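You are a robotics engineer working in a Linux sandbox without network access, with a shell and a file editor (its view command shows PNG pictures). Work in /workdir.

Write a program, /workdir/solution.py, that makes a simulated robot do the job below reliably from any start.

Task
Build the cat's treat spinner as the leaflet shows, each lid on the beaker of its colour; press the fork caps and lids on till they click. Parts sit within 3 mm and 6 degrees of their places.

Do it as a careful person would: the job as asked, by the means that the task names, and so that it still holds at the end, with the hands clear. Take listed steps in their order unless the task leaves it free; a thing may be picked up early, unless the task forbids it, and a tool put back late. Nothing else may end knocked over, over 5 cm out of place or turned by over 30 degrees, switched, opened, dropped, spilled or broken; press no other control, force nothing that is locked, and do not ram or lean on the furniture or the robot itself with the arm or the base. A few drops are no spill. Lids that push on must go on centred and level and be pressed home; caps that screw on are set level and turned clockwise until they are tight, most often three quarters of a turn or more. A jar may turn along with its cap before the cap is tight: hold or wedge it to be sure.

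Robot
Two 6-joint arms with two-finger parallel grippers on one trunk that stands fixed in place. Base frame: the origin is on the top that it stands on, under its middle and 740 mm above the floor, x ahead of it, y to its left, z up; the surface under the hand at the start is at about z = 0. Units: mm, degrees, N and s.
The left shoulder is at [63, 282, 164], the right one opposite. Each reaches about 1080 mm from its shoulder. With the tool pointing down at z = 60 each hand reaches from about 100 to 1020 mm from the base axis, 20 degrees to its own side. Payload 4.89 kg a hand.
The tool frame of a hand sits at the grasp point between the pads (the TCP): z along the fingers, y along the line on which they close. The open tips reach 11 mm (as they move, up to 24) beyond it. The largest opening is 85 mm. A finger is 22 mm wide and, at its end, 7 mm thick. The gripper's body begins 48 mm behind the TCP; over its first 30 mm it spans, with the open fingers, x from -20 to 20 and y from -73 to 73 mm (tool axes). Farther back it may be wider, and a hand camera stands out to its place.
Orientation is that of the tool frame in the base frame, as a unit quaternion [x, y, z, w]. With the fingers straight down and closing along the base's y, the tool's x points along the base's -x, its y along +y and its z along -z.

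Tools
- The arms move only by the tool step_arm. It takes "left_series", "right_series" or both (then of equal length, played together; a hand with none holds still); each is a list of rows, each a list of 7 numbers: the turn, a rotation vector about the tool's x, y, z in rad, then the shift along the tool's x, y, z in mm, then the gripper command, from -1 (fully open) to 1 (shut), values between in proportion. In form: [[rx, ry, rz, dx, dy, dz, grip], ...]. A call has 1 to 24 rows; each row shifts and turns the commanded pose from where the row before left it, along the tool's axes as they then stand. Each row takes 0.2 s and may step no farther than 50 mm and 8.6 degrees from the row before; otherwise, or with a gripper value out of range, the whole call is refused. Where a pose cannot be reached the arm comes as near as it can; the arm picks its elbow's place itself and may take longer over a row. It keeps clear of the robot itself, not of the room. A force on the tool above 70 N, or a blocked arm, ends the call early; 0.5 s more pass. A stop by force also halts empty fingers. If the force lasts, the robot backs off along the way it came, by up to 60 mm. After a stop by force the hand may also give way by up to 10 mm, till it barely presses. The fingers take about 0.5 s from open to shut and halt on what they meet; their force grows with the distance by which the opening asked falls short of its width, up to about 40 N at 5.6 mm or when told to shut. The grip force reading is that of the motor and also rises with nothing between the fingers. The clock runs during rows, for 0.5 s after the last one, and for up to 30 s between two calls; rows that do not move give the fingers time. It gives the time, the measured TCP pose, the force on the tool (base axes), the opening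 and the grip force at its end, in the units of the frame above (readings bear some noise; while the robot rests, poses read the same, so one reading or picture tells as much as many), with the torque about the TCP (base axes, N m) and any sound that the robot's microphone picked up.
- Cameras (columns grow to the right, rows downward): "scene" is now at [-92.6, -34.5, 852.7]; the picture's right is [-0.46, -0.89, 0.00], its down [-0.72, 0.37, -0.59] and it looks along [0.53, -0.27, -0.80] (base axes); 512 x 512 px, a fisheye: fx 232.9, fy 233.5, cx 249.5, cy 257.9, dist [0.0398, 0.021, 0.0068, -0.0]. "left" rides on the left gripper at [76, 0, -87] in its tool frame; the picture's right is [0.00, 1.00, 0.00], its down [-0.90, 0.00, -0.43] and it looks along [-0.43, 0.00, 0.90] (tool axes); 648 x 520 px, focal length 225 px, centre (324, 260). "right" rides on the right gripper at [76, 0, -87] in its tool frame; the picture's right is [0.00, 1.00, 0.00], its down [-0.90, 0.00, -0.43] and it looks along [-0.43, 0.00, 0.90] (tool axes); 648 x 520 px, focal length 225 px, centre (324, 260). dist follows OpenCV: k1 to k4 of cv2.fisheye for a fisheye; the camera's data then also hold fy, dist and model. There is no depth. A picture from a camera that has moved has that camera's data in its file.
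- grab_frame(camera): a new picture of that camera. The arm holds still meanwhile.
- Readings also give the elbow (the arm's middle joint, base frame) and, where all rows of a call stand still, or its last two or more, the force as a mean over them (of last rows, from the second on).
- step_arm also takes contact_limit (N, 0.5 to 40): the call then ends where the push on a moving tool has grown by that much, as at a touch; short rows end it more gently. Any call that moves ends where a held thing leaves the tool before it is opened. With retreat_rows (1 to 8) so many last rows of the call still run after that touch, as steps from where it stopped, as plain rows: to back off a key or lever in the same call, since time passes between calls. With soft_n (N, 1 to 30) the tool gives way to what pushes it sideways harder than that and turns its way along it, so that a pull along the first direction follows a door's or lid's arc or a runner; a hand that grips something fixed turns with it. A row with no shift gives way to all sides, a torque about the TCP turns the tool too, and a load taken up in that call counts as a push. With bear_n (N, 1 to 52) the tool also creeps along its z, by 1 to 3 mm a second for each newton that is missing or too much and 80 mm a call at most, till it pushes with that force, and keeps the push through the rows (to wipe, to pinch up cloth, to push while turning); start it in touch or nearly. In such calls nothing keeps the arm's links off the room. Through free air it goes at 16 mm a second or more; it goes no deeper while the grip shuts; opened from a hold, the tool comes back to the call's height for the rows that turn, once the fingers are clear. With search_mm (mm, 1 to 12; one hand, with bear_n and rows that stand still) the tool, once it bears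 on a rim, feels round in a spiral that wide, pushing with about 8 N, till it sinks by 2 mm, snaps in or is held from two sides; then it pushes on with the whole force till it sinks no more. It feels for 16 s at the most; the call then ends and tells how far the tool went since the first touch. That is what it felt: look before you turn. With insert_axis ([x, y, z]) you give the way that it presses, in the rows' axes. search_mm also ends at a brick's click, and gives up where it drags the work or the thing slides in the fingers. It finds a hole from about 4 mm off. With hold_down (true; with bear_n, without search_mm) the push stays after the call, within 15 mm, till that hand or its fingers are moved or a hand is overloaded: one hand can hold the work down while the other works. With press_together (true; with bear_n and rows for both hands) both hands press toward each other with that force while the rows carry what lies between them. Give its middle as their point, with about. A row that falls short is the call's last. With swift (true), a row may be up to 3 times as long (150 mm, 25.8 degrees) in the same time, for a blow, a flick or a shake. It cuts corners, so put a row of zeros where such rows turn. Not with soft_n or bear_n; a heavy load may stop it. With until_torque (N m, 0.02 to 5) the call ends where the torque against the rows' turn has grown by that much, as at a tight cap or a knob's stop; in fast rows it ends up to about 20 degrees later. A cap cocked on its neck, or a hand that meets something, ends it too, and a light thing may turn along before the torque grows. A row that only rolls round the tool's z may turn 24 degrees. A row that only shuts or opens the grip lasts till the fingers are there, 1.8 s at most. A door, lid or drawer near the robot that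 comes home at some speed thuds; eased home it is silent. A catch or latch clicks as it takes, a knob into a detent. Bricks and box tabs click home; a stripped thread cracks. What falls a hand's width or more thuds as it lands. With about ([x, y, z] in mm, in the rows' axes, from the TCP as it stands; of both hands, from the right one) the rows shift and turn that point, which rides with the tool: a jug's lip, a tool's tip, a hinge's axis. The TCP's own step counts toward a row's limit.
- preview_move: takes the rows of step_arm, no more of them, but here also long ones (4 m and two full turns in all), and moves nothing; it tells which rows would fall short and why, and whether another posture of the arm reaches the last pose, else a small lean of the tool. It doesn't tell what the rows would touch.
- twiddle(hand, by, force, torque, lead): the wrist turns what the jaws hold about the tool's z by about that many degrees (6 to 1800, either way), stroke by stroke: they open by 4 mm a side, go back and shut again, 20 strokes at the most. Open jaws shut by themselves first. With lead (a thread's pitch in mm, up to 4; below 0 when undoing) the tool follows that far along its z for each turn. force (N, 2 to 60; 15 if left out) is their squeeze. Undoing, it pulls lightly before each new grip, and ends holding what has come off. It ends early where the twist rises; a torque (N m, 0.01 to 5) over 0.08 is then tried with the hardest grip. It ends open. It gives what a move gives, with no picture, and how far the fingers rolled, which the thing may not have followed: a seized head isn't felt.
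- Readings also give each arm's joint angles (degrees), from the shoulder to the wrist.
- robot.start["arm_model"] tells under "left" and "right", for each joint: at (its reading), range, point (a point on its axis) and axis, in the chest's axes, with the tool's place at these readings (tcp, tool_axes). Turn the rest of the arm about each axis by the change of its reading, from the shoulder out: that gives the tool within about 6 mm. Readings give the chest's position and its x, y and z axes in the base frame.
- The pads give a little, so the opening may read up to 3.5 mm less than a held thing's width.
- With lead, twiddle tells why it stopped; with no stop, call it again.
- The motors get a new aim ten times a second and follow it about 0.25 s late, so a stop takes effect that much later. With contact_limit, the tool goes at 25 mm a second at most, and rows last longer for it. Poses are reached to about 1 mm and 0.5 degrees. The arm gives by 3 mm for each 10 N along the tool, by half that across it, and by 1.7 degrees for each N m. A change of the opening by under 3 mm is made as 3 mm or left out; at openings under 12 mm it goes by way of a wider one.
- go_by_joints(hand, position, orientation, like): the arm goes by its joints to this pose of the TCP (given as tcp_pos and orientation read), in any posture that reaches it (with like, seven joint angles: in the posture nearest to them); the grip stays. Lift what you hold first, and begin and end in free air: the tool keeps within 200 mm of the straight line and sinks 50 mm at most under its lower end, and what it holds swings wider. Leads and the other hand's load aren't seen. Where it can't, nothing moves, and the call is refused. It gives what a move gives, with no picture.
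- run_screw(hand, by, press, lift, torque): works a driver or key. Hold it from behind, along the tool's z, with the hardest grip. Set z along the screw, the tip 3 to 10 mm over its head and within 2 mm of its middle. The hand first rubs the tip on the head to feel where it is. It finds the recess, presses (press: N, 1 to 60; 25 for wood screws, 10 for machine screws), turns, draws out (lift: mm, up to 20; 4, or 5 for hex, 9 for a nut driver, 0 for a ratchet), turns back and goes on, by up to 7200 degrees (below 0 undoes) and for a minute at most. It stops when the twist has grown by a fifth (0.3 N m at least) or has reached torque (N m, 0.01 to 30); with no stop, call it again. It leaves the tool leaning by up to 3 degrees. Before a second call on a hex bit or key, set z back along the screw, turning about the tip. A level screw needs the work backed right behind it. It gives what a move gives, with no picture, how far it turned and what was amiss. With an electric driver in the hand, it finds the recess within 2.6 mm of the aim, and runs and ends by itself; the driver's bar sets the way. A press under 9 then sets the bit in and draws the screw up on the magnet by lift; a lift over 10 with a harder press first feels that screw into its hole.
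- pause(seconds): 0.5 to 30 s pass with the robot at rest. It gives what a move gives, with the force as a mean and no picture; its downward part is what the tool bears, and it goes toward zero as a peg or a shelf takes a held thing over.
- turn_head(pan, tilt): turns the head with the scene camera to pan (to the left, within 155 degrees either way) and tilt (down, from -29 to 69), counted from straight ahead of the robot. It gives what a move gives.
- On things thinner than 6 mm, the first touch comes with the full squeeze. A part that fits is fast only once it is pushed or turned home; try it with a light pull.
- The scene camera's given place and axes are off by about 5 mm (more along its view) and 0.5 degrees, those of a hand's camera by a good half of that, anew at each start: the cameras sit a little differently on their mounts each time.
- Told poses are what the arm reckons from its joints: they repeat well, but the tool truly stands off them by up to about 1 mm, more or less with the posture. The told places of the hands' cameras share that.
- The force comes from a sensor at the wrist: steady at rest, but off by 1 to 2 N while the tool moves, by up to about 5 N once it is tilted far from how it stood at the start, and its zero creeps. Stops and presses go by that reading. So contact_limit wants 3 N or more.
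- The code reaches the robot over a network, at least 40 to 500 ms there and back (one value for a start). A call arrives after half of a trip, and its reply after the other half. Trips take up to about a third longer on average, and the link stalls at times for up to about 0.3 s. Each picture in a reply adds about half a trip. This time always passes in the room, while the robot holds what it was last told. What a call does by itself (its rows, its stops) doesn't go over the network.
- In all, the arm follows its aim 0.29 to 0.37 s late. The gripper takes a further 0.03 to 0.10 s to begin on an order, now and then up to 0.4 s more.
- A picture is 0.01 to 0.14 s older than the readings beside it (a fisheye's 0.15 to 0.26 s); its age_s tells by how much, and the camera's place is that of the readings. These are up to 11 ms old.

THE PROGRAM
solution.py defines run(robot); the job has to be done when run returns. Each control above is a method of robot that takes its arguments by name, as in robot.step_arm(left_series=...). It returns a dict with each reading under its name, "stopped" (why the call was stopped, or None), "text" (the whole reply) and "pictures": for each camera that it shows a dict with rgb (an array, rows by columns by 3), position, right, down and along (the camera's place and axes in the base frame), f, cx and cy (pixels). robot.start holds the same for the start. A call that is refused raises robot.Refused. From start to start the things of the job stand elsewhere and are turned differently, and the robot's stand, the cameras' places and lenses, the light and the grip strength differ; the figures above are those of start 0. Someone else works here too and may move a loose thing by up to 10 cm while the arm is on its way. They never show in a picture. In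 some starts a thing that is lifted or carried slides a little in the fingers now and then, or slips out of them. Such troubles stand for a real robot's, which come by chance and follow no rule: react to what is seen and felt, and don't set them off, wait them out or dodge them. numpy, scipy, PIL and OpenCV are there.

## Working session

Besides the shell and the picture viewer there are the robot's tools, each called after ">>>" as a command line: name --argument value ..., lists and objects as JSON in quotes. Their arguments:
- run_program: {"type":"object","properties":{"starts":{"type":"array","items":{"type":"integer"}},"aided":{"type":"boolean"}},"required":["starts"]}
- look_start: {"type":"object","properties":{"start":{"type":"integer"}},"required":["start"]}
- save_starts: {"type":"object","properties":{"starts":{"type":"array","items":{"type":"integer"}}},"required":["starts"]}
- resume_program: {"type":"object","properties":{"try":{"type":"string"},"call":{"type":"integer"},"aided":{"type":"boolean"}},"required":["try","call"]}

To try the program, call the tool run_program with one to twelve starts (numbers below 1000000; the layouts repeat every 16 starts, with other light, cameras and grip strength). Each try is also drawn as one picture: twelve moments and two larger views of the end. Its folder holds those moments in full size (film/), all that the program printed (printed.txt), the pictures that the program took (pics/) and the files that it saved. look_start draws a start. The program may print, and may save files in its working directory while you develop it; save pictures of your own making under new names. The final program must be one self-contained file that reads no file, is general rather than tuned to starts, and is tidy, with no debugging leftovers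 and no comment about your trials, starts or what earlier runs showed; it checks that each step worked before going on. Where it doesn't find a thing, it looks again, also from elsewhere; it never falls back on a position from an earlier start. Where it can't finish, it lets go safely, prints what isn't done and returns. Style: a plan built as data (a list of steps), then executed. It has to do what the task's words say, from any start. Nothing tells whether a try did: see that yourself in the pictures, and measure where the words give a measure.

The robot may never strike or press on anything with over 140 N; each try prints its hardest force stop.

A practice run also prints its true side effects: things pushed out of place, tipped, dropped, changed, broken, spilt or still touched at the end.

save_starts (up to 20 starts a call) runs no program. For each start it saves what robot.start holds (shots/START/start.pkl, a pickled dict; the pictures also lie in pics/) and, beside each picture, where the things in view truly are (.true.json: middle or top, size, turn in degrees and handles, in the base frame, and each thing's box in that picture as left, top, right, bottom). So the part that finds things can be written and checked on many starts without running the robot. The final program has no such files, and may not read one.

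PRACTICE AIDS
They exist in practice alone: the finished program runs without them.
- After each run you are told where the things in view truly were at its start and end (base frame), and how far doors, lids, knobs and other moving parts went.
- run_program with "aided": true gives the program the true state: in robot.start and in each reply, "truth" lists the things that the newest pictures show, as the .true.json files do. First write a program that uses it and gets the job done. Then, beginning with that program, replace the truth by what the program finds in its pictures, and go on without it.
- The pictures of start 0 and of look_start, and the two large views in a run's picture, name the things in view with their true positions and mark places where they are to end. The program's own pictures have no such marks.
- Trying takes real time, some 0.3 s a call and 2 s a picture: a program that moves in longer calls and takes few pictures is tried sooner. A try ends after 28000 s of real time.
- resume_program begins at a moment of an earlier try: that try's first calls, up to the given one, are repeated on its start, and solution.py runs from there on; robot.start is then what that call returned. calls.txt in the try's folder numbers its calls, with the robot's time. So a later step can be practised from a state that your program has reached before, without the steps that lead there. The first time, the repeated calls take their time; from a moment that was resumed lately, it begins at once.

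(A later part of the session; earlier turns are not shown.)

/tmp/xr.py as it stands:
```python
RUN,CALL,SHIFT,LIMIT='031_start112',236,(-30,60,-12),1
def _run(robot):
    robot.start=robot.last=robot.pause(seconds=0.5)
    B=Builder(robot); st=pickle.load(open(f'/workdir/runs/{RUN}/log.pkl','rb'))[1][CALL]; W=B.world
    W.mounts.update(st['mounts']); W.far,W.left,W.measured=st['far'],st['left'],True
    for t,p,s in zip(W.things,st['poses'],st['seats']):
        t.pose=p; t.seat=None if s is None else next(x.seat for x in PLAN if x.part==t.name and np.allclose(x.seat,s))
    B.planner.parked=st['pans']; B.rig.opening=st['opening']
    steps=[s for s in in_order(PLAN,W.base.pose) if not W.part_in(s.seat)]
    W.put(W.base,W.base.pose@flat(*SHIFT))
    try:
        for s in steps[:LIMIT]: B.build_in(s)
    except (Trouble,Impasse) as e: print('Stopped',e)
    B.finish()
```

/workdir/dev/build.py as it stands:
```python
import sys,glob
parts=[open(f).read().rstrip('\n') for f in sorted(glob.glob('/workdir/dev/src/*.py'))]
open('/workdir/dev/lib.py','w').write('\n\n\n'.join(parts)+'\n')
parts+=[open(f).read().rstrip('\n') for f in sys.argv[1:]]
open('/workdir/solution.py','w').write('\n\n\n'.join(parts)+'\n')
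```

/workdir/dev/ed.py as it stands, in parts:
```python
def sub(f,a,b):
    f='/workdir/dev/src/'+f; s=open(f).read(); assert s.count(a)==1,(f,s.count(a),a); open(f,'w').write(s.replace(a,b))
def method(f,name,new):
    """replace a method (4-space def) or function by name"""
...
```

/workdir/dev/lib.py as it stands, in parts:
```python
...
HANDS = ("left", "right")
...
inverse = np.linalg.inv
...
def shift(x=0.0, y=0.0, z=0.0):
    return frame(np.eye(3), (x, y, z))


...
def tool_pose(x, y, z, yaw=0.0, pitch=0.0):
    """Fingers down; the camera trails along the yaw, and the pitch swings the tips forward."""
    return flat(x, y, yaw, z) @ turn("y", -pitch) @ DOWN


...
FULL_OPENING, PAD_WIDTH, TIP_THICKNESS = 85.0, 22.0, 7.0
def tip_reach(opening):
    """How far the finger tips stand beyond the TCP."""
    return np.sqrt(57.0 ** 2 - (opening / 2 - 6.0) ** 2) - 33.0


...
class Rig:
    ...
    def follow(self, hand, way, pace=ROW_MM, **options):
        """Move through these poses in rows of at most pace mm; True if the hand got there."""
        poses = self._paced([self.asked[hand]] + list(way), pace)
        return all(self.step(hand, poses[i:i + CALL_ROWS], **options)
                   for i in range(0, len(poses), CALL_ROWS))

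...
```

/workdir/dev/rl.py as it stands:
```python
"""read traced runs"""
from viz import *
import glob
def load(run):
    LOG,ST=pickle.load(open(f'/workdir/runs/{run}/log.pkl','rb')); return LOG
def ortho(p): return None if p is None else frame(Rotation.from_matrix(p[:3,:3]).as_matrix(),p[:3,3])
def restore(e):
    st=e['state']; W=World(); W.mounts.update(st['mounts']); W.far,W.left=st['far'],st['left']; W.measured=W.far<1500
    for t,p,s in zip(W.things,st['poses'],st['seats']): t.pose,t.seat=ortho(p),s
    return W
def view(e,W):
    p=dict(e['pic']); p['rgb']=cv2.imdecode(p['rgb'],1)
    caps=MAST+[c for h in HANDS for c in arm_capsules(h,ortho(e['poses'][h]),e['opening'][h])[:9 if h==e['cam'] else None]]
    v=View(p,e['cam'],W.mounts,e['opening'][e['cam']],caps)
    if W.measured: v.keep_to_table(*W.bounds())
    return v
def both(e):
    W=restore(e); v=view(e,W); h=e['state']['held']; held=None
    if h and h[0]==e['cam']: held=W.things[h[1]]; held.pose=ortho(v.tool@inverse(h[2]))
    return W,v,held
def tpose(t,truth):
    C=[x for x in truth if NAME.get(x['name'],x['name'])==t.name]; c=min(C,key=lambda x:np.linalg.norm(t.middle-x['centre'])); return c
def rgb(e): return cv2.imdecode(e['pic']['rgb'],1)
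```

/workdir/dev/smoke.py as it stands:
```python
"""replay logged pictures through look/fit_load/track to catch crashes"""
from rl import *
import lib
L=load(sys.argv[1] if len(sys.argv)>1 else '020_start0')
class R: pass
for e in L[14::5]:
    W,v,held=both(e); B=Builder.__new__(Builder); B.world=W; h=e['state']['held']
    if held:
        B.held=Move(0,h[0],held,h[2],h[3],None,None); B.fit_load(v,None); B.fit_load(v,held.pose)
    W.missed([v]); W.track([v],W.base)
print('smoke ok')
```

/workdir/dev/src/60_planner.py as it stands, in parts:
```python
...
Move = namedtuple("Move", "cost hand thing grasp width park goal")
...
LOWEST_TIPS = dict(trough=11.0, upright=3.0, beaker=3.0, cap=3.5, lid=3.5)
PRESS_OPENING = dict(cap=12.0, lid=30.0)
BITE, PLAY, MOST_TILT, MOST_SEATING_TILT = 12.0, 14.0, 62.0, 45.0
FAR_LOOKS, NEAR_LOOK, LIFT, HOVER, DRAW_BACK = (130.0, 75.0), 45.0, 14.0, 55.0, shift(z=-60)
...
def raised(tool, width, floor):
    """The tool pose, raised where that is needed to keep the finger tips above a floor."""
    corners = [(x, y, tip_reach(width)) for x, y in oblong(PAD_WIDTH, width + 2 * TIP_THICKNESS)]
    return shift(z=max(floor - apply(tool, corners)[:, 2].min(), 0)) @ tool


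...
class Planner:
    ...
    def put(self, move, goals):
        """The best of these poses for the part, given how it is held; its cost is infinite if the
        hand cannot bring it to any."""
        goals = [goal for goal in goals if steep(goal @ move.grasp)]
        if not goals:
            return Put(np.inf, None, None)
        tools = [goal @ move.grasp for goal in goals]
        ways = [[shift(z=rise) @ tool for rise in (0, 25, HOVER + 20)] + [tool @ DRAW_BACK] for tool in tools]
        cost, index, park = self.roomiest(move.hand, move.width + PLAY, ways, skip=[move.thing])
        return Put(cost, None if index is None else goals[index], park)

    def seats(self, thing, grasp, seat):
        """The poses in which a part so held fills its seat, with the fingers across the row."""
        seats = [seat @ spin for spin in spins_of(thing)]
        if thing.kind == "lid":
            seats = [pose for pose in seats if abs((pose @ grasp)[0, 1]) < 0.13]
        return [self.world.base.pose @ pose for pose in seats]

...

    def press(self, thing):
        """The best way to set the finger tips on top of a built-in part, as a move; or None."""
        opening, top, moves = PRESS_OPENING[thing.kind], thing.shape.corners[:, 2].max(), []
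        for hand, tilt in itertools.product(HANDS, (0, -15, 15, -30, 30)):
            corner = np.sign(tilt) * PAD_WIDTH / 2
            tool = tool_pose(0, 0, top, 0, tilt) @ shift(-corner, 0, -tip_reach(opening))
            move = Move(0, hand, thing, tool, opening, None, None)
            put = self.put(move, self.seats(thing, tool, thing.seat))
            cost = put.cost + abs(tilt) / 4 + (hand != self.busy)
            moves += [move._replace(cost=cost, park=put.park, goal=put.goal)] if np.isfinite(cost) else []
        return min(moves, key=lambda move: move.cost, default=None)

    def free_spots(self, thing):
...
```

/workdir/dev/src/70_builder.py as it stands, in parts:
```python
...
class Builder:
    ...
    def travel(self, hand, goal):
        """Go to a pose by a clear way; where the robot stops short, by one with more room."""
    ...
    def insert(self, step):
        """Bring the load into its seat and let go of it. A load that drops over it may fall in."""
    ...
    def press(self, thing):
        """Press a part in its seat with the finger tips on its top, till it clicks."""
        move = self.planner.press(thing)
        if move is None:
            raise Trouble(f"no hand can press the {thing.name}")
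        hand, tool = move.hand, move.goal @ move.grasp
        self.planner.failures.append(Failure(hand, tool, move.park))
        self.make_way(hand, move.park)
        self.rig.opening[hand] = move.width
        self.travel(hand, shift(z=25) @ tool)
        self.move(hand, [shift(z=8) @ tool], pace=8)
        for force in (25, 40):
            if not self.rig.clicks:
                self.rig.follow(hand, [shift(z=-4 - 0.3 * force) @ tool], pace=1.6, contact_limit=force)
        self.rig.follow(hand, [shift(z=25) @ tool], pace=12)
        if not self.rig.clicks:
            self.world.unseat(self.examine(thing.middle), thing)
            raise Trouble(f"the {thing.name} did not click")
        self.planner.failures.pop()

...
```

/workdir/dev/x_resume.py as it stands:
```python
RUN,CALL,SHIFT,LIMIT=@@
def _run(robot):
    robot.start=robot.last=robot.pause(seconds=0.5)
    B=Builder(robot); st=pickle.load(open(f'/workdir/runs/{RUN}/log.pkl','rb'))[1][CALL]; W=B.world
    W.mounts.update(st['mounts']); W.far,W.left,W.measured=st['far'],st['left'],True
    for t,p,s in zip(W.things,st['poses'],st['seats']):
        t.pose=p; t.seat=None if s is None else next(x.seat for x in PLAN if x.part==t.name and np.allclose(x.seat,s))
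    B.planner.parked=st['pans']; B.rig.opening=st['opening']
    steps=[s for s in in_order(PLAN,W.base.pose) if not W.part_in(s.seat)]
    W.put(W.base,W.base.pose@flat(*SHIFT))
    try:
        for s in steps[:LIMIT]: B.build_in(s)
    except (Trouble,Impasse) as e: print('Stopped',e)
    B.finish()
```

```bash
cd /workdir && for r in 034_start134 034_start138 034_start140 031_start125; do echo == $r; grep -B9 -A8 "stuck" runs/$r/trace.txt | grep -v "^    \. " | cut -c1-175 | sed 's/; the commanded pose is now the measured one//'; done
```

```text
== 034_start134
 take cap [75.6, 287.8, 8.5] left cost 6.9 tilt 45/45 park (-50, 360, 400) 
   ref  82 [-0.6, 0.0, -0.3, 0.0, 0.0, 0.0] ev 0.84/30 
   took: moved [0.1, -1.6] w 37.2
   load 83 [0.1, -0.0, 0.5, 0.0, -0.1, -0.0] ev 0.92/30 
   aim base [-0.7, 0.2, 0.7, 0.2, -0.2, -0.3] ev 0.75/233 host [0.0, 0.0] 
   load 84 [0.1, -0.0, 0.4, -0.0, -0.1, -0.0] ev 0.81/30 
   aim base [-0.0, -0.3, -0.6, -0.1, -0.1, 0.1] ev 0.76/230 host [0.0, 0.0] 
   lower 6 -> [-0.7, 0.4, 6.1] clicks 0
!! cap: the cap stuck 3 mm above its seat
   load 85 [0.1, -0.0, -0.8, 0.0, -0.1, -0.0] ev 0.92/30 
   aim base [0.6, -0.5, 0.3, 0.1, 0.1, 0.5] ev 0.75/230 host [-0.0, -0.0] 
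   load 86 [0.1, 0.0, 0.2, 0.0, -0.1, -0.0] ev 0.85/30 
   aim base [-0.3, 0.1, 0.0, -0.0, 0.0, -0.2] ev 0.70/230 host [0.0, -0.0] 
   lower 6 -> [-0.2, 0.0, 2.2] clicks 0
    * 320 [('contact_limit', 24)] touch snap F [-1.8, 0.6, -0.1] w 36.7 
   lower 24 -> [0.2, -0.3, 0.8] clicks 1
== 034_start138
 take cap [349.7, 136.1, 8.5] right cost 0.3 tilt 0/0 park (-25, 360, 400) 
   ref  118 [0.0, -0.0, -0.1, 0.0, 0.0, -0.0] ev 0.89/24 
   took: moved [-1.0, -1.0] w 36.7
   load 119 [0.0, -0.0, -0.3, 0.0, -0.0, 0.0] ev 0.83/24 
   aim base [-0.3, 0.4, 0.2, 0.1, 0.1, -0.0] ev 0.79/456 host [-0.0, -0.3] 
   load 120 [-0.0, 0.0, -0.2, 0.0, 0.0, -0.0] ev 0.50/25 
   aim base [0.1, -0.3, 0.2, -0.1, 0.0, -0.0] ev 0.72/384 host [0.1, -0.4] 
   lower 6 -> [1.0, -0.2, 4.5] clicks 0
!! cap: the cap stuck 4 mm above its seat
   load 121 [0.0, -0.0, 0.1, 0.0, -0.0, -0.0] ev 0.81/25 
   aim base [0.3, 0.6, -0.2, 0.1, -0.2, 0.0] ev 0.75/458 host [-0.2, 0.2] 
   load 122 [0.0, 0.0, -0.0, -0.0, 0.0, 0.0] ev 0.45/25 
   aim base [-0.2, -0.5, -0.0, -0.0, -0.0, -0.1] ev 0.69/383 host [-0.2, 0.4] 
   lower 6 -> [0.4, 0.2, 0.2] clicks 0
    * 427 [('contact_limit', 24)] touch snap F [-0.1, -1.1, -1.2] w 36.7 
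   lower 24 -> [0.2, 0.3, -0.9] clicks 1
--
 take cap [500.1, 206.0, 8.5] right cost 0.4 tilt 0/0 park (-25, 360, 400) 
   ref  126 [0.5, 0.1, 0.2, -0.0, 0.0, -0.0] ev 0.92/25 
   took: moved [-2.4, -0.5] w 36.7
   load 127 [-0.0, 0.0, -0.1, -0.0, 0.0, -0.0] ev 0.93/25 
   aim base [0.1, -0.2, -0.3, -0.0, 0.2, 0.3] ev 0.72/387 host [-0.1, -0.0] 
   load 128 [0.0, -0.0, 0.7, -0.0, -0.0, -0.0] ev 0.54/24 
   aim base [-0.3, 0.1, 0.3, -0.1, 0.0, 0.1] ev 0.68/305 host [-0.1, 0.1] 
   lower 6 -> [0.9, 0.7, 6.5] clicks 0
!! cap: the cap stuck 6 mm above its seat
   load 129 [-0.0, -0.0, -0.7, -0.0, 0.0, -0.0] ev 0.93/25 
   aim base [-0.2, 0.4, 0.5, 0.2, -0.3, -0.3] ev 0.72/380 host [0.2, -0.0] 
   load 130 [0.0, 0.0, 0.7, -0.0, -0.0, 0.0] ev 0.63/24 
   aim base [-0.2, 0.1, -0.1, 0.0, 0.1, -0.0] ev 0.66/307 host [0.0, -0.2] 
   lower 6 -> [0.6, 0.6, 0.7] clicks 0
    * 461 [('contact_limit', 24)] None snap F [-2.4, -1.1, 23.9] w 36.7 
   lower 24 -> [0.5, 0.7, -0.6] clicks 1
== 034_start140
 take cap [320.1, 216.2, 8.5] right cost 0.6 tilt 0/0 park (30, 230, 580) 
   ref  76 [1.1, 0.1, -0.4, 0.0, 0.0, 0.0] ev 0.84/26 
   took: moved [-1.8, 2.2] w 37.2
   load 77 [-0.0, 0.0, 0.3, 0.0, 0.0, 0.0] ev 0.88/18 
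   aim base [-0.5, 0.4, 1.0, 0.2, 0.2, -0.2] ev 0.81/448 host [-0.0, -0.3] 
   load 78 [-0.0, 0.0, -0.7, -0.0, 0.0, -0.0] ev 0.62/26 
   aim base [0.2, 0.2, 0.0, 0.0, 0.0, 0.0] ev 0.79/360 host [-0.1, -0.2] 
   lower 6 -> [-0.5, 0.7, 4.6] clicks 0
!! cap: the cap stuck 5 mm above its seat
   load 79 [-0.0, 0.0, 0.7, 0.0, 0.0, 0.0] ev 0.89/18 
   aim base [-0.2, 0.2, -0.6, -0.0, -0.1, 0.1] ev 0.82/459 host [0.3, 0.0] 
   load 80 [-0.0, 0.0, -0.7, -0.0, 0.0, -0.0] ev 0.61/26 
   aim base [0.1, -0.2, 0.1, -0.0, 0.0, -0.0] ev 0.76/364 host [-0.0, -0.2] 
   lower 6 -> [0.4, 0.4, 5.6] clicks 0
    * 300 [('bear_n', 24), ('search_mm', 4)] stopped in row 3 (right hand): it sank and bears again, or is held from two sides snap
   released 
== 031_start125
   ref  25 [-0.9, 0.1, 0.3, 0.0, 0.0, -0.0] ev 0.54/83 
   took: moved [0.5, -2.3] w 49.9
   load 26 [0.0, 0.0, 0.0, 0.0, -0.0, 0.0] ev 0.66/83 
   aim base [0.7, -0.4, 0.7, 0.0, -0.0, -0.0] ev 0.96/103 host [0.0, 0.0] 
   load 27 [0.2, -0.1, 3.5, 0.0, -0.3, -0.0] ev 0.64/83 
   aim base [0.0, 0.0, 0.1, 0.0, 0.0, 0.0] ev 0.91/82 host [0.0, 0.0] 
   lower 6 -> [0.5, -0.5, 3.1] clicks 0
    * 98 [('bear_n', 10), ('search_mm', 4)] stopped in row 3 (left hand): it sank and bears again, or is held from two sides  F [0.
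!! trough: the trough stuck 3 mm above its seat
   load 28 [0.3, 0.0, -0.6, 0.0, -0.2, -0.0] ev 0.66/82 
   aim base [0.1, 0.9, -0.1, -0.0, -0.1, 0.5] ev 0.96/104 host [-0.0, 0.0] 
   load 29 [0.3, 0.1, -0.8, 0.0, -0.2, -0.0] ev 0.81/83 
   aim base [-0.2, -0.0, 0.0, 0.0, 0.0, 0.0] ev 0.86/79 host [-0.0, 0.0] 
   lower 6 -> [-0.1, -0.2, 1.5] clicks 0
   released 
   sits trough [0.2, -0.0, -0.4, -0.1, 0.1, -0.1] ev 0.90/128
```

```bash
cd /workdir && python3 - <<'E'
import sys; sys.path.insert(0,'/workdir/dev')
from ed import *
sub('60_planner.py','''PRESS_OPENING = dict(cap=12.0, lid=30.0)
''','''# The tips press nearly shut, so that they cannot wedge in the dish on top of a lid.
PRESS_OPENING, PRESS_HEIGHT = 12.0, dict(cap=17.0, lid=11.0)
''')
method('60_planner.py','press','''    def press(self, thing):
        """The best way to set the finger tips on top of a built-in part, as a move; or None."""
        moves = []
        for hand, tilt in itertools.product(HANDS, (0, -15, 15, -30, 30)):
            corner = (np.sign(tilt) * PAD_WIDTH / 2, 0, tip_reach(PRESS_OPENING))
            tool = tool_pose(0, 0, PRESS_HEIGHT[thing.kind], 0, tilt) @ inverse(shift(*corner))
            move = Move(0, hand, thing, tool, PRESS_OPENING, None, None)
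            put = self.put(move, self.seats(thing, tool, thing.seat))
            cost = put.cost + abs(tilt) / 4 + (hand != self.busy)
            moves += [move._replace(cost=cost, park=put.park, goal=put.goal)] if np.isfinite(cost) else []
        return min(moves, key=lambda move: move.cost, default=None)
''')
sub('60_planner.py','''        tools = [goal @ move.grasp for goal in goals]
''','''        tools = [raised(goal @ move.grasp, move.width, 3.0) for goal in goals]
''')
sub('70_builder.py','''        self.travel(hand, shift(z=25) @ tool)
        self.move(hand, [shift(z=8) @ tool], pace=8)
''','''        self.travel(hand, shift(z=30) @ tool)
        self.move(hand, [shift(z=10) @ tool], pace=8)
''')
sub('70_builder.py','''        self.rig.follow(hand, [shift(z=25) @ tool], pace=12)
''','''        self.rig.follow(hand, [shift(z=30) @ tool], pace=12)
''')
E
grep -n "def press" -A22 dev/src/70_builder.py | head -30; python3 dev/build.py dev/x_log.py; timeout 100 python3 dev/smoke.py; grep -E "^STEP (red|yellow) lid" runs/034_start139/trace.txt; sed "s/@@/'034_start139',341,(0,0,0),3/" dev/x_resume.py > /tmp/xr.py && python3 dev/build.py dev/x_log.py /tmp/xr.py
```

```text
379:    def press(self, thing):
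380-        """Press a part in its seat with the finger tips on its top, till it clicks."""
381-        move = self.planner.press(thing)
382-        if move is None:
383-            raise Trouble(f"no hand can press the {thing.name}")
384-        hand, tool = move.hand, move.goal @ move.grasp
385-        self.planner.failures.append(Failure(hand, tool, move.park))
386-        self.make_way(hand, move.park)
387-        self.rig.opening[hand] = move.width
388-        self.travel(hand, shift(z=30) @ tool)
389-        self.move(hand, [shift(z=10) @ tool], pace=8)
390-        for force in (25, 40):
391-            if not self.rig.clicks:
392-                self.rig.follow(hand, [shift(z=-4 - 0.3 * force) @ tool], pace=1.6, contact_limit=force)
393-        self.rig.follow(hand, [shift(z=30) @ tool], pace=12)
394-        if not self.rig.clicks:
395-            self.world.unseat(self.examine(thing.middle), thing)
396-            raise Trouble(f"the {thing.name} did not click")
397-        self.planner.failures.pop()
398-
399-    def build_in(self, step):
400-        """Do one step of the plan, trying again after each trouble."""
401-        setbacks = 0
smoke ok
STEP red lid call 341 pic 92 t=527
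STEP yellow lid call 372 pic 98 t=581
```

>>> resume_program --try "034_start139" --call 341

```text
start 139: the program ran to its end; ended at 572 s after 78 calls; force stops 0; side effects: none; picture: runs/035_start139/film.png
truly, at the start (base frame, mm): spinner base middle [299.0, 65.0, 14.0], turned -90.0 degrees; treat trough middle [305.0, 399.0, 11.0], turned -91.0 degrees; upright middle [439.0, 369.0, 57.0], turned 71.0 degrees; upright middle [512.0, 582.0, 57.0], turned 2.0 degrees; upright middle [111.0, 131.0, 57.0], turned 139.0 degrees; red beaker middle [541.0, -208.0, 40.0], turned -28.0 degrees; yellow beaker middle [461.0, 46.0, 40.0], turned -61.0 degrees; blue beaker middle [489.0, -322.0, 40.0], turned -177.0 degrees; fork cap middle [462.0, 305.0, 9.0], turned -126.0 degrees; fork cap middle [495.0, 171.0, 9.0], turned -6.0 degrees; fork cap middle [91.0, 198.0, 9.0], turned 3.0 degrees; red lid middle [135.0, -172.0, 8.0], turned 37.0 degrees; yellow lid middle [326.0, -269.0, 8.0], turned 16.0 degrees; blue lid middle [414.0, -424.0, 8.0], turned 123.0 degrees; leaflet middle [638.0, 111.0, 133.0], turned -86.0 degrees
truly, at the end (base frame, mm): spinner base middle [299.0, 65.0, 14.0], turned -90.0 degrees; treat trough middle [252.0, 65.0, 31.0], turned -90.0 degrees; upright middle [329.0, 22.0, 66.0], turned -90.0 degrees; upright middle [329.0, 108.0, 66.0], turned -90.0 degrees; upright middle [330.0, 194.0, 66.0], turned 90.0 degrees; upright middle [329.0, -64.0, 66.0], turned -90.0 degrees; red beaker middle [330.0, 150.0, 91.0], turned 90.0 degrees; yellow beaker middle [329.0, 64.0, 91.0], turned -90.0 degrees; blue beaker middle [329.0, -22.0, 91.0], turned -91.0 degrees; fork cap middle [330.0, 194.0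, 125.0], turned -91.0 degrees; fork cap middle [329.0, 108.0, 125.0], turned 90.0 degrees; fork cap middle [329.0, -64.0, 125.0], turned 90.0 degrees; fork cap middle [329.0, 22.0, 125.0], turned 90.0 degrees; red lid middle [330.0, 150.0, 131.0], turned 24.0 degrees; yellow lid middle [329.0, 64.0, 131.0], turned -11.0 degrees; blue lid middle [329.0, -22.0, 131.0], turned -122.0 degrees
```

```bash
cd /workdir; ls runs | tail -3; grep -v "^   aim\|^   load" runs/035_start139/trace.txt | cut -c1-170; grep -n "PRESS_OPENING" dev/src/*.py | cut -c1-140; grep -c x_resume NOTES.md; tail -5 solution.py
```

```text
034_start139
034_start140
035_start139
STEP red lid call 1 pic 0 t=428
 take red lid [135.2, -172.9, 8.0] left cost 1.1 tilt 0/0 park (30, 230, 580) 
   ref  2 [-0.2, -0.3, -0.3, -0.0, 0.0, 0.0] ev 0.89/27 
   took: moved [0.1, -0.4] w 56.6
    . 23 [('contact_limit', 6)] touch  F [0.4, 0.4, 1.7] w 56.6 
   lower 6 -> [0.2, -0.1, 1.8] clicks 0
    * 24 [('contact_limit', 24)] None snap F [-2.1, 1.0, 20.5] w 56.6 
   lower 24 -> [0.7, -1.1, -2.8] clicks 1
   released 
STEP yellow lid call 28 pic 6 t=471
 take yellow lid [325.8, -270.3, 8.0] left cost 0.2 tilt 0/0 park (30, 230, 580) 
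   ref  8 [-0.0, -0.1, -0.2, -0.0, -0.0, 0.0] ev 0.88/26 
   took: moved [0.7, -0.2] w 55.9
    . 47 [('contact_limit', 6)] touch  F [0.4, 0.4, 1.2] w 55.9 
   lower 6 -> [0.2, -0.0, 1.5] clicks 0
    * 48 [('contact_limit', 24)] touch snap F [0.1, 0.6, 2.0] w 55.9 
   lower 24 -> [0.5, -0.9, 0.2] clicks 1
   released 
STEP blue lid call 51 pic 12 t=507
 take blue lid [414.5, -425.8, 8.0] right cost 0.6 tilt 0/0 park (-90, 360, 400) 
   ref  14 [-0.2, 0.1, -0.8, -0.0, 0.0, 0.0] ev 0.90/26 
   took: moved [-0.5, 1.0] w 56.6
    . 71 [('contact_limit', 6)] touch  F [0.7, -0.2, 1.5] w 56.6 
   lower 6 -> [0.4, -0.2, 1.2] clicks 0
    * 72 [('contact_limit', 24)] None snap F [-0.6, -1.5, 20.9] w 56.6 
   lower 24 -> [0.6, 0.5, -1.3] clicks 1
   released 
END t=556 calls 78 pics 18 simtime 571.5
dev/src/60_planner.py:20:PRESS_OPENING, PRESS_HEIGHT = 12.0, dict(cap=17.0, lid=11.0)
dev/src/60_planner.py:203:            corner = (np.sign(tilt) * PAD_WIDTH / 2, 0, tip_reach(PRESS_OPENING))
dev/src/60_planner.py:205:            move = Move(0, hand, thing, tool, PRESS_OPENING, None, None)
1
    W.put(W.base,W.base.pose@flat(*SHIFT))
    try:
        for s in steps[:LIMIT]: B.build_in(s)
    except (Trouble,Impasse) as e: print('Stopped',e)
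    B.finish()
```

```bash
cd /workdir; sed "s/@@/'034_start139',341,(0,0,0),3/; s/B.build_in(s)/B.build_in(s._replace(push=0,play=6))/" dev/x_resume.py > /tmp/xr.py && python3 dev/build.py dev/x_log.py /tmp/xr.py
```

```text
(no output)
```

>>> resume_program --try "034_start139" --call 341

```text
start 139: the program ran to its end; ended at 592 s after 85 calls; force stops 0; side effects: none; picture: runs/036_start139/film.png
truly, at the start (base frame, mm): spinner base middle [299.0, 65.0, 14.0], turned -90.0 degrees; treat trough middle [305.0, 399.0, 11.0], turned -91.0 degrees; upright middle [439.0, 369.0, 57.0], turned 71.0 degrees; upright middle [512.0, 582.0, 57.0], turned 2.0 degrees; upright middle [111.0, 131.0, 57.0], turned 139.0 degrees; red beaker middle [541.0, -208.0, 40.0], turned -28.0 degrees; yellow beaker middle [461.0, 46.0, 40.0], turned -61.0 degrees; blue beaker middle [489.0, -322.0, 40.0], turned -177.0 degrees; fork cap middle [462.0, 305.0, 9.0], turned -126.0 degrees; fork cap middle [495.0, 171.0, 9.0], turned -6.0 degrees; fork cap middle [91.0, 198.0, 9.0], turned 3.0 degrees; red lid middle [135.0, -172.0, 8.0], turned 37.0 degrees; yellow lid middle [326.0, -269.0, 8.0], turned 16.0 degrees; blue lid middle [414.0, -424.0, 8.0], turned 123.0 degrees; leaflet middle [638.0, 111.0, 133.0], turned -86.0 degrees
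truly, at the end (base frame, mm): spinner base middle [299.0, 65.0, 14.0], turned -90.0 degrees; treat trough middle [252.0, 65.0, 31.0], turned -90.0 degrees; upright middle [329.0, 22.0, 66.0], turned -90.0 degrees; upright middle [329.0, 108.0, 66.0], turned -90.0 degrees; upright middle [330.0, 194.0, 66.0], turned 90.0 degrees; upright middle [329.0, -64.0, 66.0], turned -90.0 degrees; red beaker middle [330.0, 151.0, 91.0], turned 90.0 degrees; yellow beaker middle [330.0, 64.0, 91.0], turned -90.0 degrees; blue beaker middle [329.0, -21.0, 91.0], turned -90.0 degrees; fork cap middle [330.0, 194.0, 125.0], turned -91.0 degrees; fork cap middle [329.0, 108.0, 125.0], turned 89.0 degrees; fork cap middle [329.0, -64.0, 125.0], turned 90.0 degrees; fork cap middle [329.0, 22.0, 125.0], turned 90.0 degrees; red lid middle [330.0, 151.0, 131.0], turned 24.0 degrees; yellow lid middle [330.0, 64.0, 131.0], turned -12.0 degrees; blue lid middle [329.0, -21.0, 131.0], turned -121.0 degrees
```

```bash
cd /workdir && grep -v "^   aim\|^   load\|^   ref\|^   took" runs/036_start139/trace.txt | cut -c1-150; python3 dev/build.py dev/x_log.py && timeout 100 python3 dev/smoke.py && timeout 100 python3 dev/t_plan.py 3
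```

```text
STEP red lid call 1 pic 0 t=0
 take red lid [135.2, -172.9, 8.0] left cost 1.1 tilt 0/0 park (30, 230, 580) 
    . 23 [('contact_limit', 6)] touch  F [0.3, 0.3, -0.3] w 56.6 
   lower 6 -> [0.1, -0.2, 4.1] clicks 0
   released 
   sits red lid [-0.1, -0.2, 2.1, 0.2, -0.1, 0.0] ev 0.92/36
   PRESS
    * 29 [('contact_limit', 25)] touch snap F [0.1, 0.5, 2.9] w 11.8 
STEP yellow lid call 30 pic 6 t=47
 take yellow lid [325.8, -270.3, 8.0] left cost 0.2 tilt 0/0 park (30, 230, 580) 
    . 49 [('contact_limit', 6)] touch  F [0.3, 0.0, 0.9] w 55.9 
   lower 6 -> [0.1, -0.6, 1.1] clicks 0
   released 
   sits yellow lid [-0.2, -0.1, 2.8, 0.1, 0.2, -0.0] ev 0.93/36
   PRESS
    * 55 [('contact_limit', 25)] touch snap F [0.3, 0.5, 1.5] w 11.8 
STEP blue lid call 56 pic 12 t=94
 take blue lid [414.5, -425.8, 8.0] right cost 0.6 tilt 0/0 park (-90, 360, 400) 
    . 76 [('contact_limit', 6)] touch  F [-0.4, 0.2, 1.4] w 56.6 
   lower 6 -> [0.7, 0.4, 1.5] clicks 0
   released 
   sits blue lid [0.1, 0.4, 2.2, 0.1, 0.3, -0.0] ev 0.93/36
   PRESS
    * 82 [('contact_limit', 25)] touch snap F [-0.3, 0.2, 3.4] w 12.9 
END t=148 calls 85 pics 18 simtime 591.7
smoke ok
3 7s rows 1408 | tt l | uu l | uu l | uu l30 | uu l | rb l | yb r | bb r | cc r | cc r | cc r | cc l | rl r | yl r | bl l15
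```

>>> run_program --starts '[143,155,145,144,146,151,157,150]'

```text
start 143: the program ran to its end; ended at 866 s after 481 calls; force stops 0; side effects: none; picture: runs/037_start143/film.png
truly, at the start (base frame, mm): spinner base middle [65.0, -155.0, 14.0], turned 178.0 degrees; treat trough middle [372.0, 310.0, 11.0], turned -149.0 degrees; upright middle [311.0, -171.0, 57.0], turned 63.0 degrees; upright middle [429.0, 95.0, 57.0], turned 177.0 degrees; upright middle [344.0, 177.0, 57.0], turned 158.0 degrees; upright middle [162.0, 207.0, 57.0], turned 75.0 degrees; red beaker middle [337.0, -457.0, 40.0], turned -9.0 degrees; yellow beaker middle [167.0, -318.0, 40.0], turned -19.0 degrees; blue beaker middle [160.0, -663.0, 40.0], turned 110.0 degrees; fork cap middle [36.0, 173.0, 9.0], turned -6.0 degrees; fork cap middle [127.0, 15.0, 9.0], turned -111.0 degrees; fork cap middle [309.0, -111.0, 9.0], turned -79.0 degrees; fork cap middle [344.0, -55.0, 9.0], turned 21.0 degrees; red lid middle [-64.0, -359.0, 8.0], turned 30.0 degrees; yellow lid middle [269.0, -553.0, 8.0], turned 41.0 degrees; blue lid middle [12.0, -668.0, 8.0], turned 114.0 degrees
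truly, at the end (base frame, mm): spinner base middle [65.0, -155.0, 14.0], turned 178.0 degrees; treat trough middle [66.0, -109.0, 31.0], turned 177.0 degrees; upright middle [-66.0, -179.0, 66.0], turned 178.0 degrees; upright middle [192.0, -190.0, 66.0], turned 178.0 degrees; upright middle [20.0, -183.0, 66.0], turned 178.0 degrees; upright middle [107.0, -187.0, 66.0], turned 178.0 degrees; red beaker middle [149.0, -189.0, 91.0], turned -2.0 degrees; yellow beaker middle [63.0, -184.0, 91.0], turned -2.0 degrees; blue beaker middle [-23.0, -180.0, 91.0], turned 178.0 degrees; fork cap middle [107.0, -187.0, 125.0], turned -3.0 degrees; fork cap middle [-66.0, -179.0, 125.0], turned -2.0 degrees; fork cap middle [20.0, -183.0, 125.0], turned 177.0 degrees; fork cap middle [192.0, -190.0, 126.0], turned -3.0 degrees; red lid middle [149.0, -189.0, 131.0], turned 64.0 degrees; yellow lid middle [63.0, -184.0, 131.0], turned 145.0 degrees; blue lid middle [-23.0, -180.0, 131.0], turned -119.0 degrees
red beaker: things are not as they were round the red beaker

start 155: the program ran to its end; ended at 619 s after 409 calls; force stops 0; side effects: none; picture: runs/037_start155/film.png
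truly, at the start (base frame, mm): spinner base middle [299.0, 64.0, 14.0], turned -90.0 degrees; treat trough middle [305.0, 399.0, 11.0], turned -91.0 degrees; upright middle [439.0, 369.0, 57.0], turned 71.0 degrees; upright middle [512.0, 582.0, 57.0], turned 2.0 degrees; upright middle [111.0, 131.0, 57.0], turned 139.0 degrees; red beaker middle [540.0, -209.0, 40.0], turned -28.0 degrees; yellow beaker middle [462.0, 45.0, 40.0], turned -61.0 degrees; blue beaker middle [489.0, -322.0, 40.0], turned -177.0 degrees; fork cap middle [462.0, 305.0, 9.0], turned -126.0 degrees; fork cap middle [495.0, 171.0, 9.0], turned -6.0 degrees; fork cap middle [91.0, 198.0, 9.0], turned 3.0 degrees; red lid middle [135.0, -172.0, 8.0], turned 37.0 degrees; yellow lid middle [326.0, -269.0, 8.0], turned 16.0 degrees; blue lid middle [414.0, -424.0, 8.0], turned 123.0 degrees; leaflet middle [638.0, 111.0, 133.0], turned -86.0 degrees
truly, at the end (base frame, mm): spinner base middle [299.0, 65.0, 14.0], turned -90.0 degrees; treat trough middle [253.0, 65.0, 31.0], turned -90.0 degrees; upright middle [329.0, 22.0, 66.0], turned -90.0 degrees; upright middle [329.0, 108.0, 66.0], turned -90.0 degrees; upright middle [330.0, 194.0, 66.0], turned 90.0 degrees; upright middle [329.0, -64.0, 66.0], turned -90.0 degrees; red beaker middle [330.0, 150.0, 91.0], turned 90.0 degrees; yellow beaker middle [329.0, 64.0, 91.0], turned -90.0 degrees; blue beaker middle [330.0, -21.0, 91.0], turned -90.0 degrees; fork cap middle [330.0, 194.0, 125.0], turned -90.0 degrees; fork cap middle [329.0, 108.0, 125.0], turned 89.0 degrees; fork cap middle [329.0, -64.0, 125.0], turned 90.0 degrees; fork cap middle [329.0, 22.0, 125.0], turned 90.0 degrees; red lid middle [330.0, 150.0, 131.0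], turned 13.0 degrees; yellow lid middle [329.0, 64.0, 131.0], turned -15.0 degrees; blue lid middle [330.0, -21.0, 131.0], turned -117.0 degrees

start 145: the program ran to its end; ended at 698 s after 431 calls; force stops 0; side effects: none; picture: runs/037_start145/film.png
truly, at the start (base frame, mm): spinner base middle [302.0, -45.0, 14.0], turned -92.0 degrees; treat trough middle [280.0, 287.0, 11.0], turned -90.0 degrees; upright middle [412.0, 195.0, 57.0], turned -175.0 degrees; upright middle [147.0, 185.0, 15.0], turned -151.0 degrees; upright middle [212.0, 233.0, 21.0], turned 180.0 degrees; upright middle [463.0, -7.0, 57.0], turned 34.0 degrees; red beaker middle [429.0, -278.0, 40.0], turned -3.0 degrees; yellow beaker middle [455.0, -150.0, 40.0], turned -69.0 degrees; blue beaker middle [324.0, -391.0, 40.0], turned 166.0 degrees; fork cap middle [125.0, 27.0, 9.0], turned -94.0 degrees; fork cap middle [406.0, 392.0, 9.0], turned -69.0 degrees; fork cap middle [376.0, 274.0, 9.0], turned -119.0 degrees; fork cap middle [503.0, 58.0, 9.0], turned 8.0 degrees; red lid middle [334.0, -305.0, 8.0], turned 163.0 degrees; yellow lid middle [87.0, -184.0, 8.0], turned -18.0 degrees; blue lid middle [453.0, -374.0, 8.0], turned -133.0 degrees
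truly, at the end (base frame, mm): spinner base middle [302.0, -45.0, 14.0], turned -92.0 degrees; treat trough middle [257.0, -43.0, 31.0], turned -92.0 degrees; upright middle [334.0, -2.0, 66.0], turned -92.0 degrees; upright middle [328.0, -174.0, 66.0], turned -92.0 degrees; upright middle [331.0, -89.0, 66.0], turned -92.0 degrees; upright middle [336.0, 84.0, 66.0], turned 88.0 degrees; red beaker middle [335.0, 41.0, 91.0], turned 88.0 degrees; yellow beaker middle [333.0, -47.0, 91.0], turned 88.0 degrees; blue beaker middle [330.0, -131.0, 91.0], turned -92.0 degrees; fork cap middle [334.0, -2.0, 125.0], turned -92.0 degrees; fork cap middle [328.0, -174.0, 125.0], turned -92.0 degrees; fork cap middle [336.0, 84.0, 125.0], turned -92.0 degrees; fork cap middle [331.0, -89.0, 125.0], turned 88.0 degrees; red lid middle [335.0, 41.0, 131.0], turned -109.0 degrees; yellow lid middle [333.0, -47.0, 131.0], turned -39.0 degrees; blue lid middle [330.0, -131.0, 131.0], turned -27.0 degrees

start 144: the program ran to its end; ended at 525 s after 393 calls; force stops 0; side effects: none; picture: runs/037_start144/film.png
truly, at the start (base frame, mm): spinner base middle [291.0, -66.0, 14.0], turned -89.0 degrees; treat trough middle [119.0, 198.0, 11.0], turned -25.0 degrees; upright middle [418.0, 67.0, 57.0], turned 41.0 degrees; upright middle [138.0, 38.0, 57.0], turned 168.0 degrees; upright middle [288.0, 281.0, 57.0], turned -159.0 degrees; upright middle [412.0, 353.0, 57.0], turned -90.0 degrees; red beaker middle [479.0, -146.0, 40.0], turned -104.0 degrees; yellow beaker middle [410.0, -460.0, 40.0], turned -51.0 degrees; blue beaker middle [345.0, -327.0, 40.0], turned -115.0 degrees; fork cap middle [448.0, 203.0, 9.0], turned -128.0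 degrees; fork cap middle [354.0, 194.0, 9.0], turned 160.0 degrees; fork cap middle [645.0, 190.0, 9.0], turned -85.0 degrees; fork cap middle [313.0, 334.0, 9.0], turned 164.0 degrees; red lid middle [440.0, -269.0, 8.0], turned 72.0 degrees; leaflet middle [644.0, -100.0, 133.0], turned -90.0 degrees
truly, at the end (base frame, mm): spinner base middle [291.0, -66.0, 14.0], turned -89.0 degrees; treat trough middle [245.0, -68.0, 31.0], turned -89.0 degrees; upright middle [318.0, 63.0, 66.0], turned 91.0 degrees; upright middle [322.0, -108.0, 66.0], turned -89.0 degrees; upright middle [324.0, -195.0, 66.0], turned 91.0 degrees; upright middle [320.0, -23.0, 66.0], turned -88.0 degrees; red beaker middle [319.0, 20.0, 91.0], turned -89.0 degrees; yellow beaker middle [321.0, -66.0, 91.0], turned 92.0 degrees; blue beaker middle [324.0, -152.0, 91.0], turned -89.0 degrees; fork cap middle [318.0, 63.0, 125.0], turned -89.0 degrees; fork cap middle [320.0, -23.0, 125.0], turned -89.0 degrees; fork cap middle [324.0, -194.0, 125.0], turned -89.0 degrees; fork cap middle [322.0, -108.0, 125.0], turned -89.0 degrees; red lid middle [319.0, 20.0, 131.0], turned 37.0 degrees; yellow lid middle [321.0, -66.0, 131.0], turned 132.0 degrees; blue lid middle [324.0, -152.0, 131.0], turned 10.0 degrees

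start 146: the program ran to its end; ended at 612 s after 437 calls; force stops 0; side effects: none; picture: runs/037_start146/film.png
truly, at the start (base frame, mm): spinner base middle [334.0, -48.0, 14.0], turned -94.0 degrees; treat trough middle [396.0, 245.0, 11.0], turned -96.0 degrees; upright middle [508.0, 350.0, 57.0], turned 119.0 degrees; upright middle [144.0, 215.0, 57.0], turned 26.0 degrees; upright middle [489.0, 67.0, 57.0], turned 11.0 degrees; upright middle [496.0, 136.0, 57.0], turned 145.0 degrees; red beaker middle [436.0, -426.0, 40.0], turned -179.0 degrees; yellow beaker middle [192.0, -427.0, 40.0], turned -99.0 degrees; blue beaker middle [478.0, -547.0, 40.0], turned -156.0 degrees; fork cap middle [226.0, 278.0, 9.0], turned 31.0 degrees; fork cap middle [141.0, -64.0, 9.0], turned -172.0 degrees; fork cap middle [515.0, 467.0, 9.0], turned -131.0 degrees; red lid middle [87.0, -201.0, 8.0], turned 53.0 degrees; yellow lid middle [320.0, -377.0, 8.0], turned 130.0 degrees; blue lid middle [387.0, -273.0, 8.0], turned 25.0 degrees; leaflet middle [647.0, -32.0, 133.0], turned -88.0 degrees
truly, at the end (base frame, mm): spinner base middle [335.0, -48.0, 14.0], turned -94.0 degrees; treat trough middle [289.0, -44.0, 31.0], turned -94.0 degrees; upright middle [356.0, -179.0, 66.0], turned 86.0 degrees; upright middle [362.0, -93.0, 66.0], turned -94.0 degrees; upright middle [373.0, 79.0, 66.0], turned 86.0 degrees; upright middle [367.0, -7.0, 66.0], turned -94.0 degrees; red beaker middle [370.0, 35.0, 91.0], turned -95.0 degrees; yellow beaker middle [365.0, -50.0, 91.0], turned -93.0 degrees; blue beaker middle [358.0, -136.0, 91.0], turned -94.0 degrees; fork cap middle [362.0, -93.0, 125.0], turned -94.0 degrees; fork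 cap middle [373.0, 79.0, 125.0], turned -94.0 degrees; fork cap middle [367.0, -7.0, 125.0], turned 86.0 degrees; fork cap middle [356.0, -179.0, 125.0], turned -94.0 degrees; red lid middle [370.0, 35.0, 131.0], turned 34.0 degrees; yellow lid middle [365.0, -50.0, 131.0], turned 105.0 degrees; blue lid middle [358.0, -136.0, 131.0], turned -31.0 degrees
cap: things are not as they were round the cap

start 151: the program ran to its end; ended at 772 s after 431 calls; force stops 0; side effects: none; picture: runs/037_start151/film.png
truly, at the start (base frame, mm): spinner base middle [230.0, -121.0, 14.0], turned 84.0 degrees; treat trough middle [404.0, 191.0, 11.0], turned -97.0 degrees; upright middle [289.0, 139.0, 57.0], turned -10.0 degrees; upright middle [270.0, 339.0, 57.0], turned 170.0 degrees; upright middle [256.0, 287.0, 57.0], turned -83.0 degrees; upright middle [314.0, 410.0, 57.0], turned -36.0 degrees; red beaker middle [396.0, -231.0, 40.0], turned -56.0 degrees; yellow beaker middle [389.0, -368.0, 40.0], turned 82.0 degrees; blue beaker middle [429.0, -491.0, 40.0], turned -105.0 degrees; fork cap middle [202.0, 142.0, 9.0], turned -68.0 degrees; fork cap middle [518.0, 269.0, 9.0], turned 142.0 degrees; fork cap middle [405.0, 41.0, 9.0], turned -48.0 degrees; fork cap middle [48.0, 238.0, 9.0], turned 8.0 degrees; red lid middle [428.0, -122.0, 8.0], turned -23.0 degrees; yellow lid middle [339.0, -512.0, 8.0], turned 5.0 degrees; blue lid middle [201.0, -394.0, 8.0], turned -147.0 degrees
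truly, at the end (base frame, mm): spinner base middle [230.0, -121.0, 14.0], turned 84.0 degrees; treat trough middle [275.0, -125.0, 31.0], turned -96.0 degrees; upright middle [205.0, -76.0, 66.0], turned 84.0 degrees; upright middle [187.0, -246.0, 66.0], turned -96.0 degrees; upright middle [196.0, -161.0, 66.0], turned -96.0 degrees; upright middle [214.0, 10.0, 66.0], turned -96.0 degrees; red beaker middle [192.0, -203.0, 91.0], turned 84.0 degrees; yellow beaker middle [201.0, -119.0, 91.0], turned 84.0 degrees; blue beaker middle [210.0, -33.0, 91.0], turned -96.0 degrees; fork cap middle [205.0, -76.0, 125.0], turned -96.0 degrees; fork cap middle [196.0, -161.0, 125.0], turned 84.0 degrees; fork cap middle [214.0, 10.0, 125.0], turned 84.0 degrees; fork cap middle [187.0, -246.0, 125.0], turned 84.0 degrees; red lid middle [192.0, -203.0, 131.0], turned 40.0 degrees; yellow lid middle [201.0, -119.0, 131.0], turned -152.0 degrees; blue lid middle [210.0, -33.0, 131.0], turned -89.0 degrees
cap: the right arm has no way to [ 187. -244.  205.]
cap: the right arm has no way to [ 420. -286.  400.]
cap: the right arm has no way to [ 420. -286.  400.]

start 157: the program ran to its end; ended at 703 s after 469 calls; force stops 0; side effects: none; picture: runs/037_start157/film.png
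truly, at the start (base frame, mm): spinner base middle [240.0, 32.0, 14.0], turned 146.0 degrees; treat trough middle [284.0, 556.0, 11.0], turned 154.0 degrees; upright middle [508.0, 467.0, 57.0], turned -145.0 degrees; upright middle [212.0, 244.0, 57.0], turned 39.0 degrees; upright middle [543.0, 413.0, 57.0], turned -55.0 degrees; upright middle [151.0, 264.0, 57.0], turned 21.0 degrees; red beaker middle [203.0, -309.0, 40.0], turned 123.0 degrees; yellow beaker middle [572.0, -154.0, 40.0], turned -91.0 degrees; blue beaker middle [584.0, -269.0, 40.0], turned 156.0 degrees; fork cap middle [450.0, 287.0, 9.0], turned 151.0 degrees; fork cap middle [292.0, 425.0, 9.0], turned -121.0 degrees; fork cap middle [267.0, 343.0, 9.0], turned 2.0 degrees; fork cap middle [185.0, 352.0, 9.0], turned -124.0 degrees; red lid middle [256.0, -190.0, 8.0], turned 77.0 degrees; yellow lid middle [368.0, -188.0, 8.0], turned 99.0 degrees; blue lid middle [415.0, -352.0, 8.0], turned -82.0 degrees
truly, at the end (base frame, mm): spinner base middle [240.0, 32.0, 14.0], turned 146.0 degrees; treat trough middle [176.0, -59.0, 11.0], turned 146.0 degrees; upright middle [116.0, 79.0, 66.0], turned 146.0 degrees; upright middle [188.0, 31.0, 66.0], turned -34.0 degrees; upright middle [259.0, -17.0, 66.0], turned -34.0 degrees; upright middle [330.0, -65.0, 66.0], turned -34.0 degrees; red beaker middle [152.0, 54.0, 91.0], turned 146.0 degrees; yellow beaker middle [225.0, 7.0, 91.0], turned -34.0 degrees; blue beaker middle [295.0, -40.0, 91.0], turned 146.0 degrees; fork cap middle [116.0, 79.0, 125.0], turned 146.0 degrees; fork cap middle [259.0, -17.0, 125.0], turned 146.0 degrees; fork cap middle [188.0, 31.0, 125.0], turned -34.0 degrees; fork cap middle [330.0, -65.0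, 125.0], turned 145.0 degrees; red lid middle [152.0, 54.0, 131.0], turned 156.0 degrees; yellow lid middle [225.0, 7.0, 131.0], turned 116.0 degrees; blue lid middle [295.0, -40.0, 131.0], turned -61.0 degrees
cap: the cap stuck 6 mm above its seat

start 150: the program ran to its end; ended at 577 s after 405 calls; force stops 0; side effects: none; picture: runs/037_start150/film.png
truly, at the start (base frame, mm): spinner base middle [253.0, -45.0, 14.0], turned -91.0 degrees; treat trough middle [333.0, 275.0, 11.0], turned -87.0 degrees; upright middle [558.0, 343.0, 57.0], turned 41.0 degrees; upright middle [482.0, 7.0, 57.0], turned 77.0 degrees; upright middle [417.0, 194.0, 57.0], turned -1.0 degrees; upright middle [202.0, 335.0, 57.0], turned -76.0 degrees; red beaker middle [476.0, -79.0, 40.0], turned 114.0 degrees; yellow beaker middle [356.0, -297.0, 40.0], turned 127.0 degrees; blue beaker middle [485.0, -243.0, 40.0], turned 145.0 degrees; fork cap middle [425.0, 377.0, 9.0], turned 37.0 degrees; fork cap middle [242.0, 500.0, 9.0], turned 135.0 degrees; fork cap middle [63.0, 69.0, 9.0], turned 117.0 degrees; yellow lid middle [187.0, -289.0, 8.0], turned 1.0 degrees; blue lid middle [384.0, -481.0, 8.0], turned -129.0 degrees; leaflet middle [646.0, -32.0, 133.0], turned -90.0 degrees
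truly, at the end (base frame, mm): spinner base middle [253.0, -46.0, 14.0], turned -91.0 degrees; treat trough middle [208.0, -46.0, 31.0], turned -91.0 degrees; upright middle [283.0, -89.0, 66.0], turned -91.0 degrees; upright middle [285.0, 83.0, 66.0], turned 89.0 degrees; upright middle [284.0, -3.0, 66.0], turned 89.0 degrees; upright middle [282.0, -175.0, 66.0], turned 89.0 degrees; red beaker middle [285.0, 40.0, 91.0], turned 89.0 degrees; yellow beaker middle [283.0, -46.0, 91.0], turned 90.0 degrees; blue beaker middle [283.0, -132.0, 91.0], turned 89.0 degrees; fork cap middle [285.0, 83.0, 125.0], turned -90.0 degrees; fork cap middle [284.0, -3.0, 125.0], turned 90.0 degrees; fork cap middle [282.0, -175.0, 125.0], turned 89.0 degrees; fork cap middle [283.0, -90.0, 125.0], turned -91.0 degrees; red lid middle [285.0, 40.0, 131.0], turned -78.0 degrees; yellow lid middle [283.0, -46.0, 131.0], turned -12.0 degrees; blue lid middle [283.0, -132.0, 131.0], turned -12.0 degrees
```

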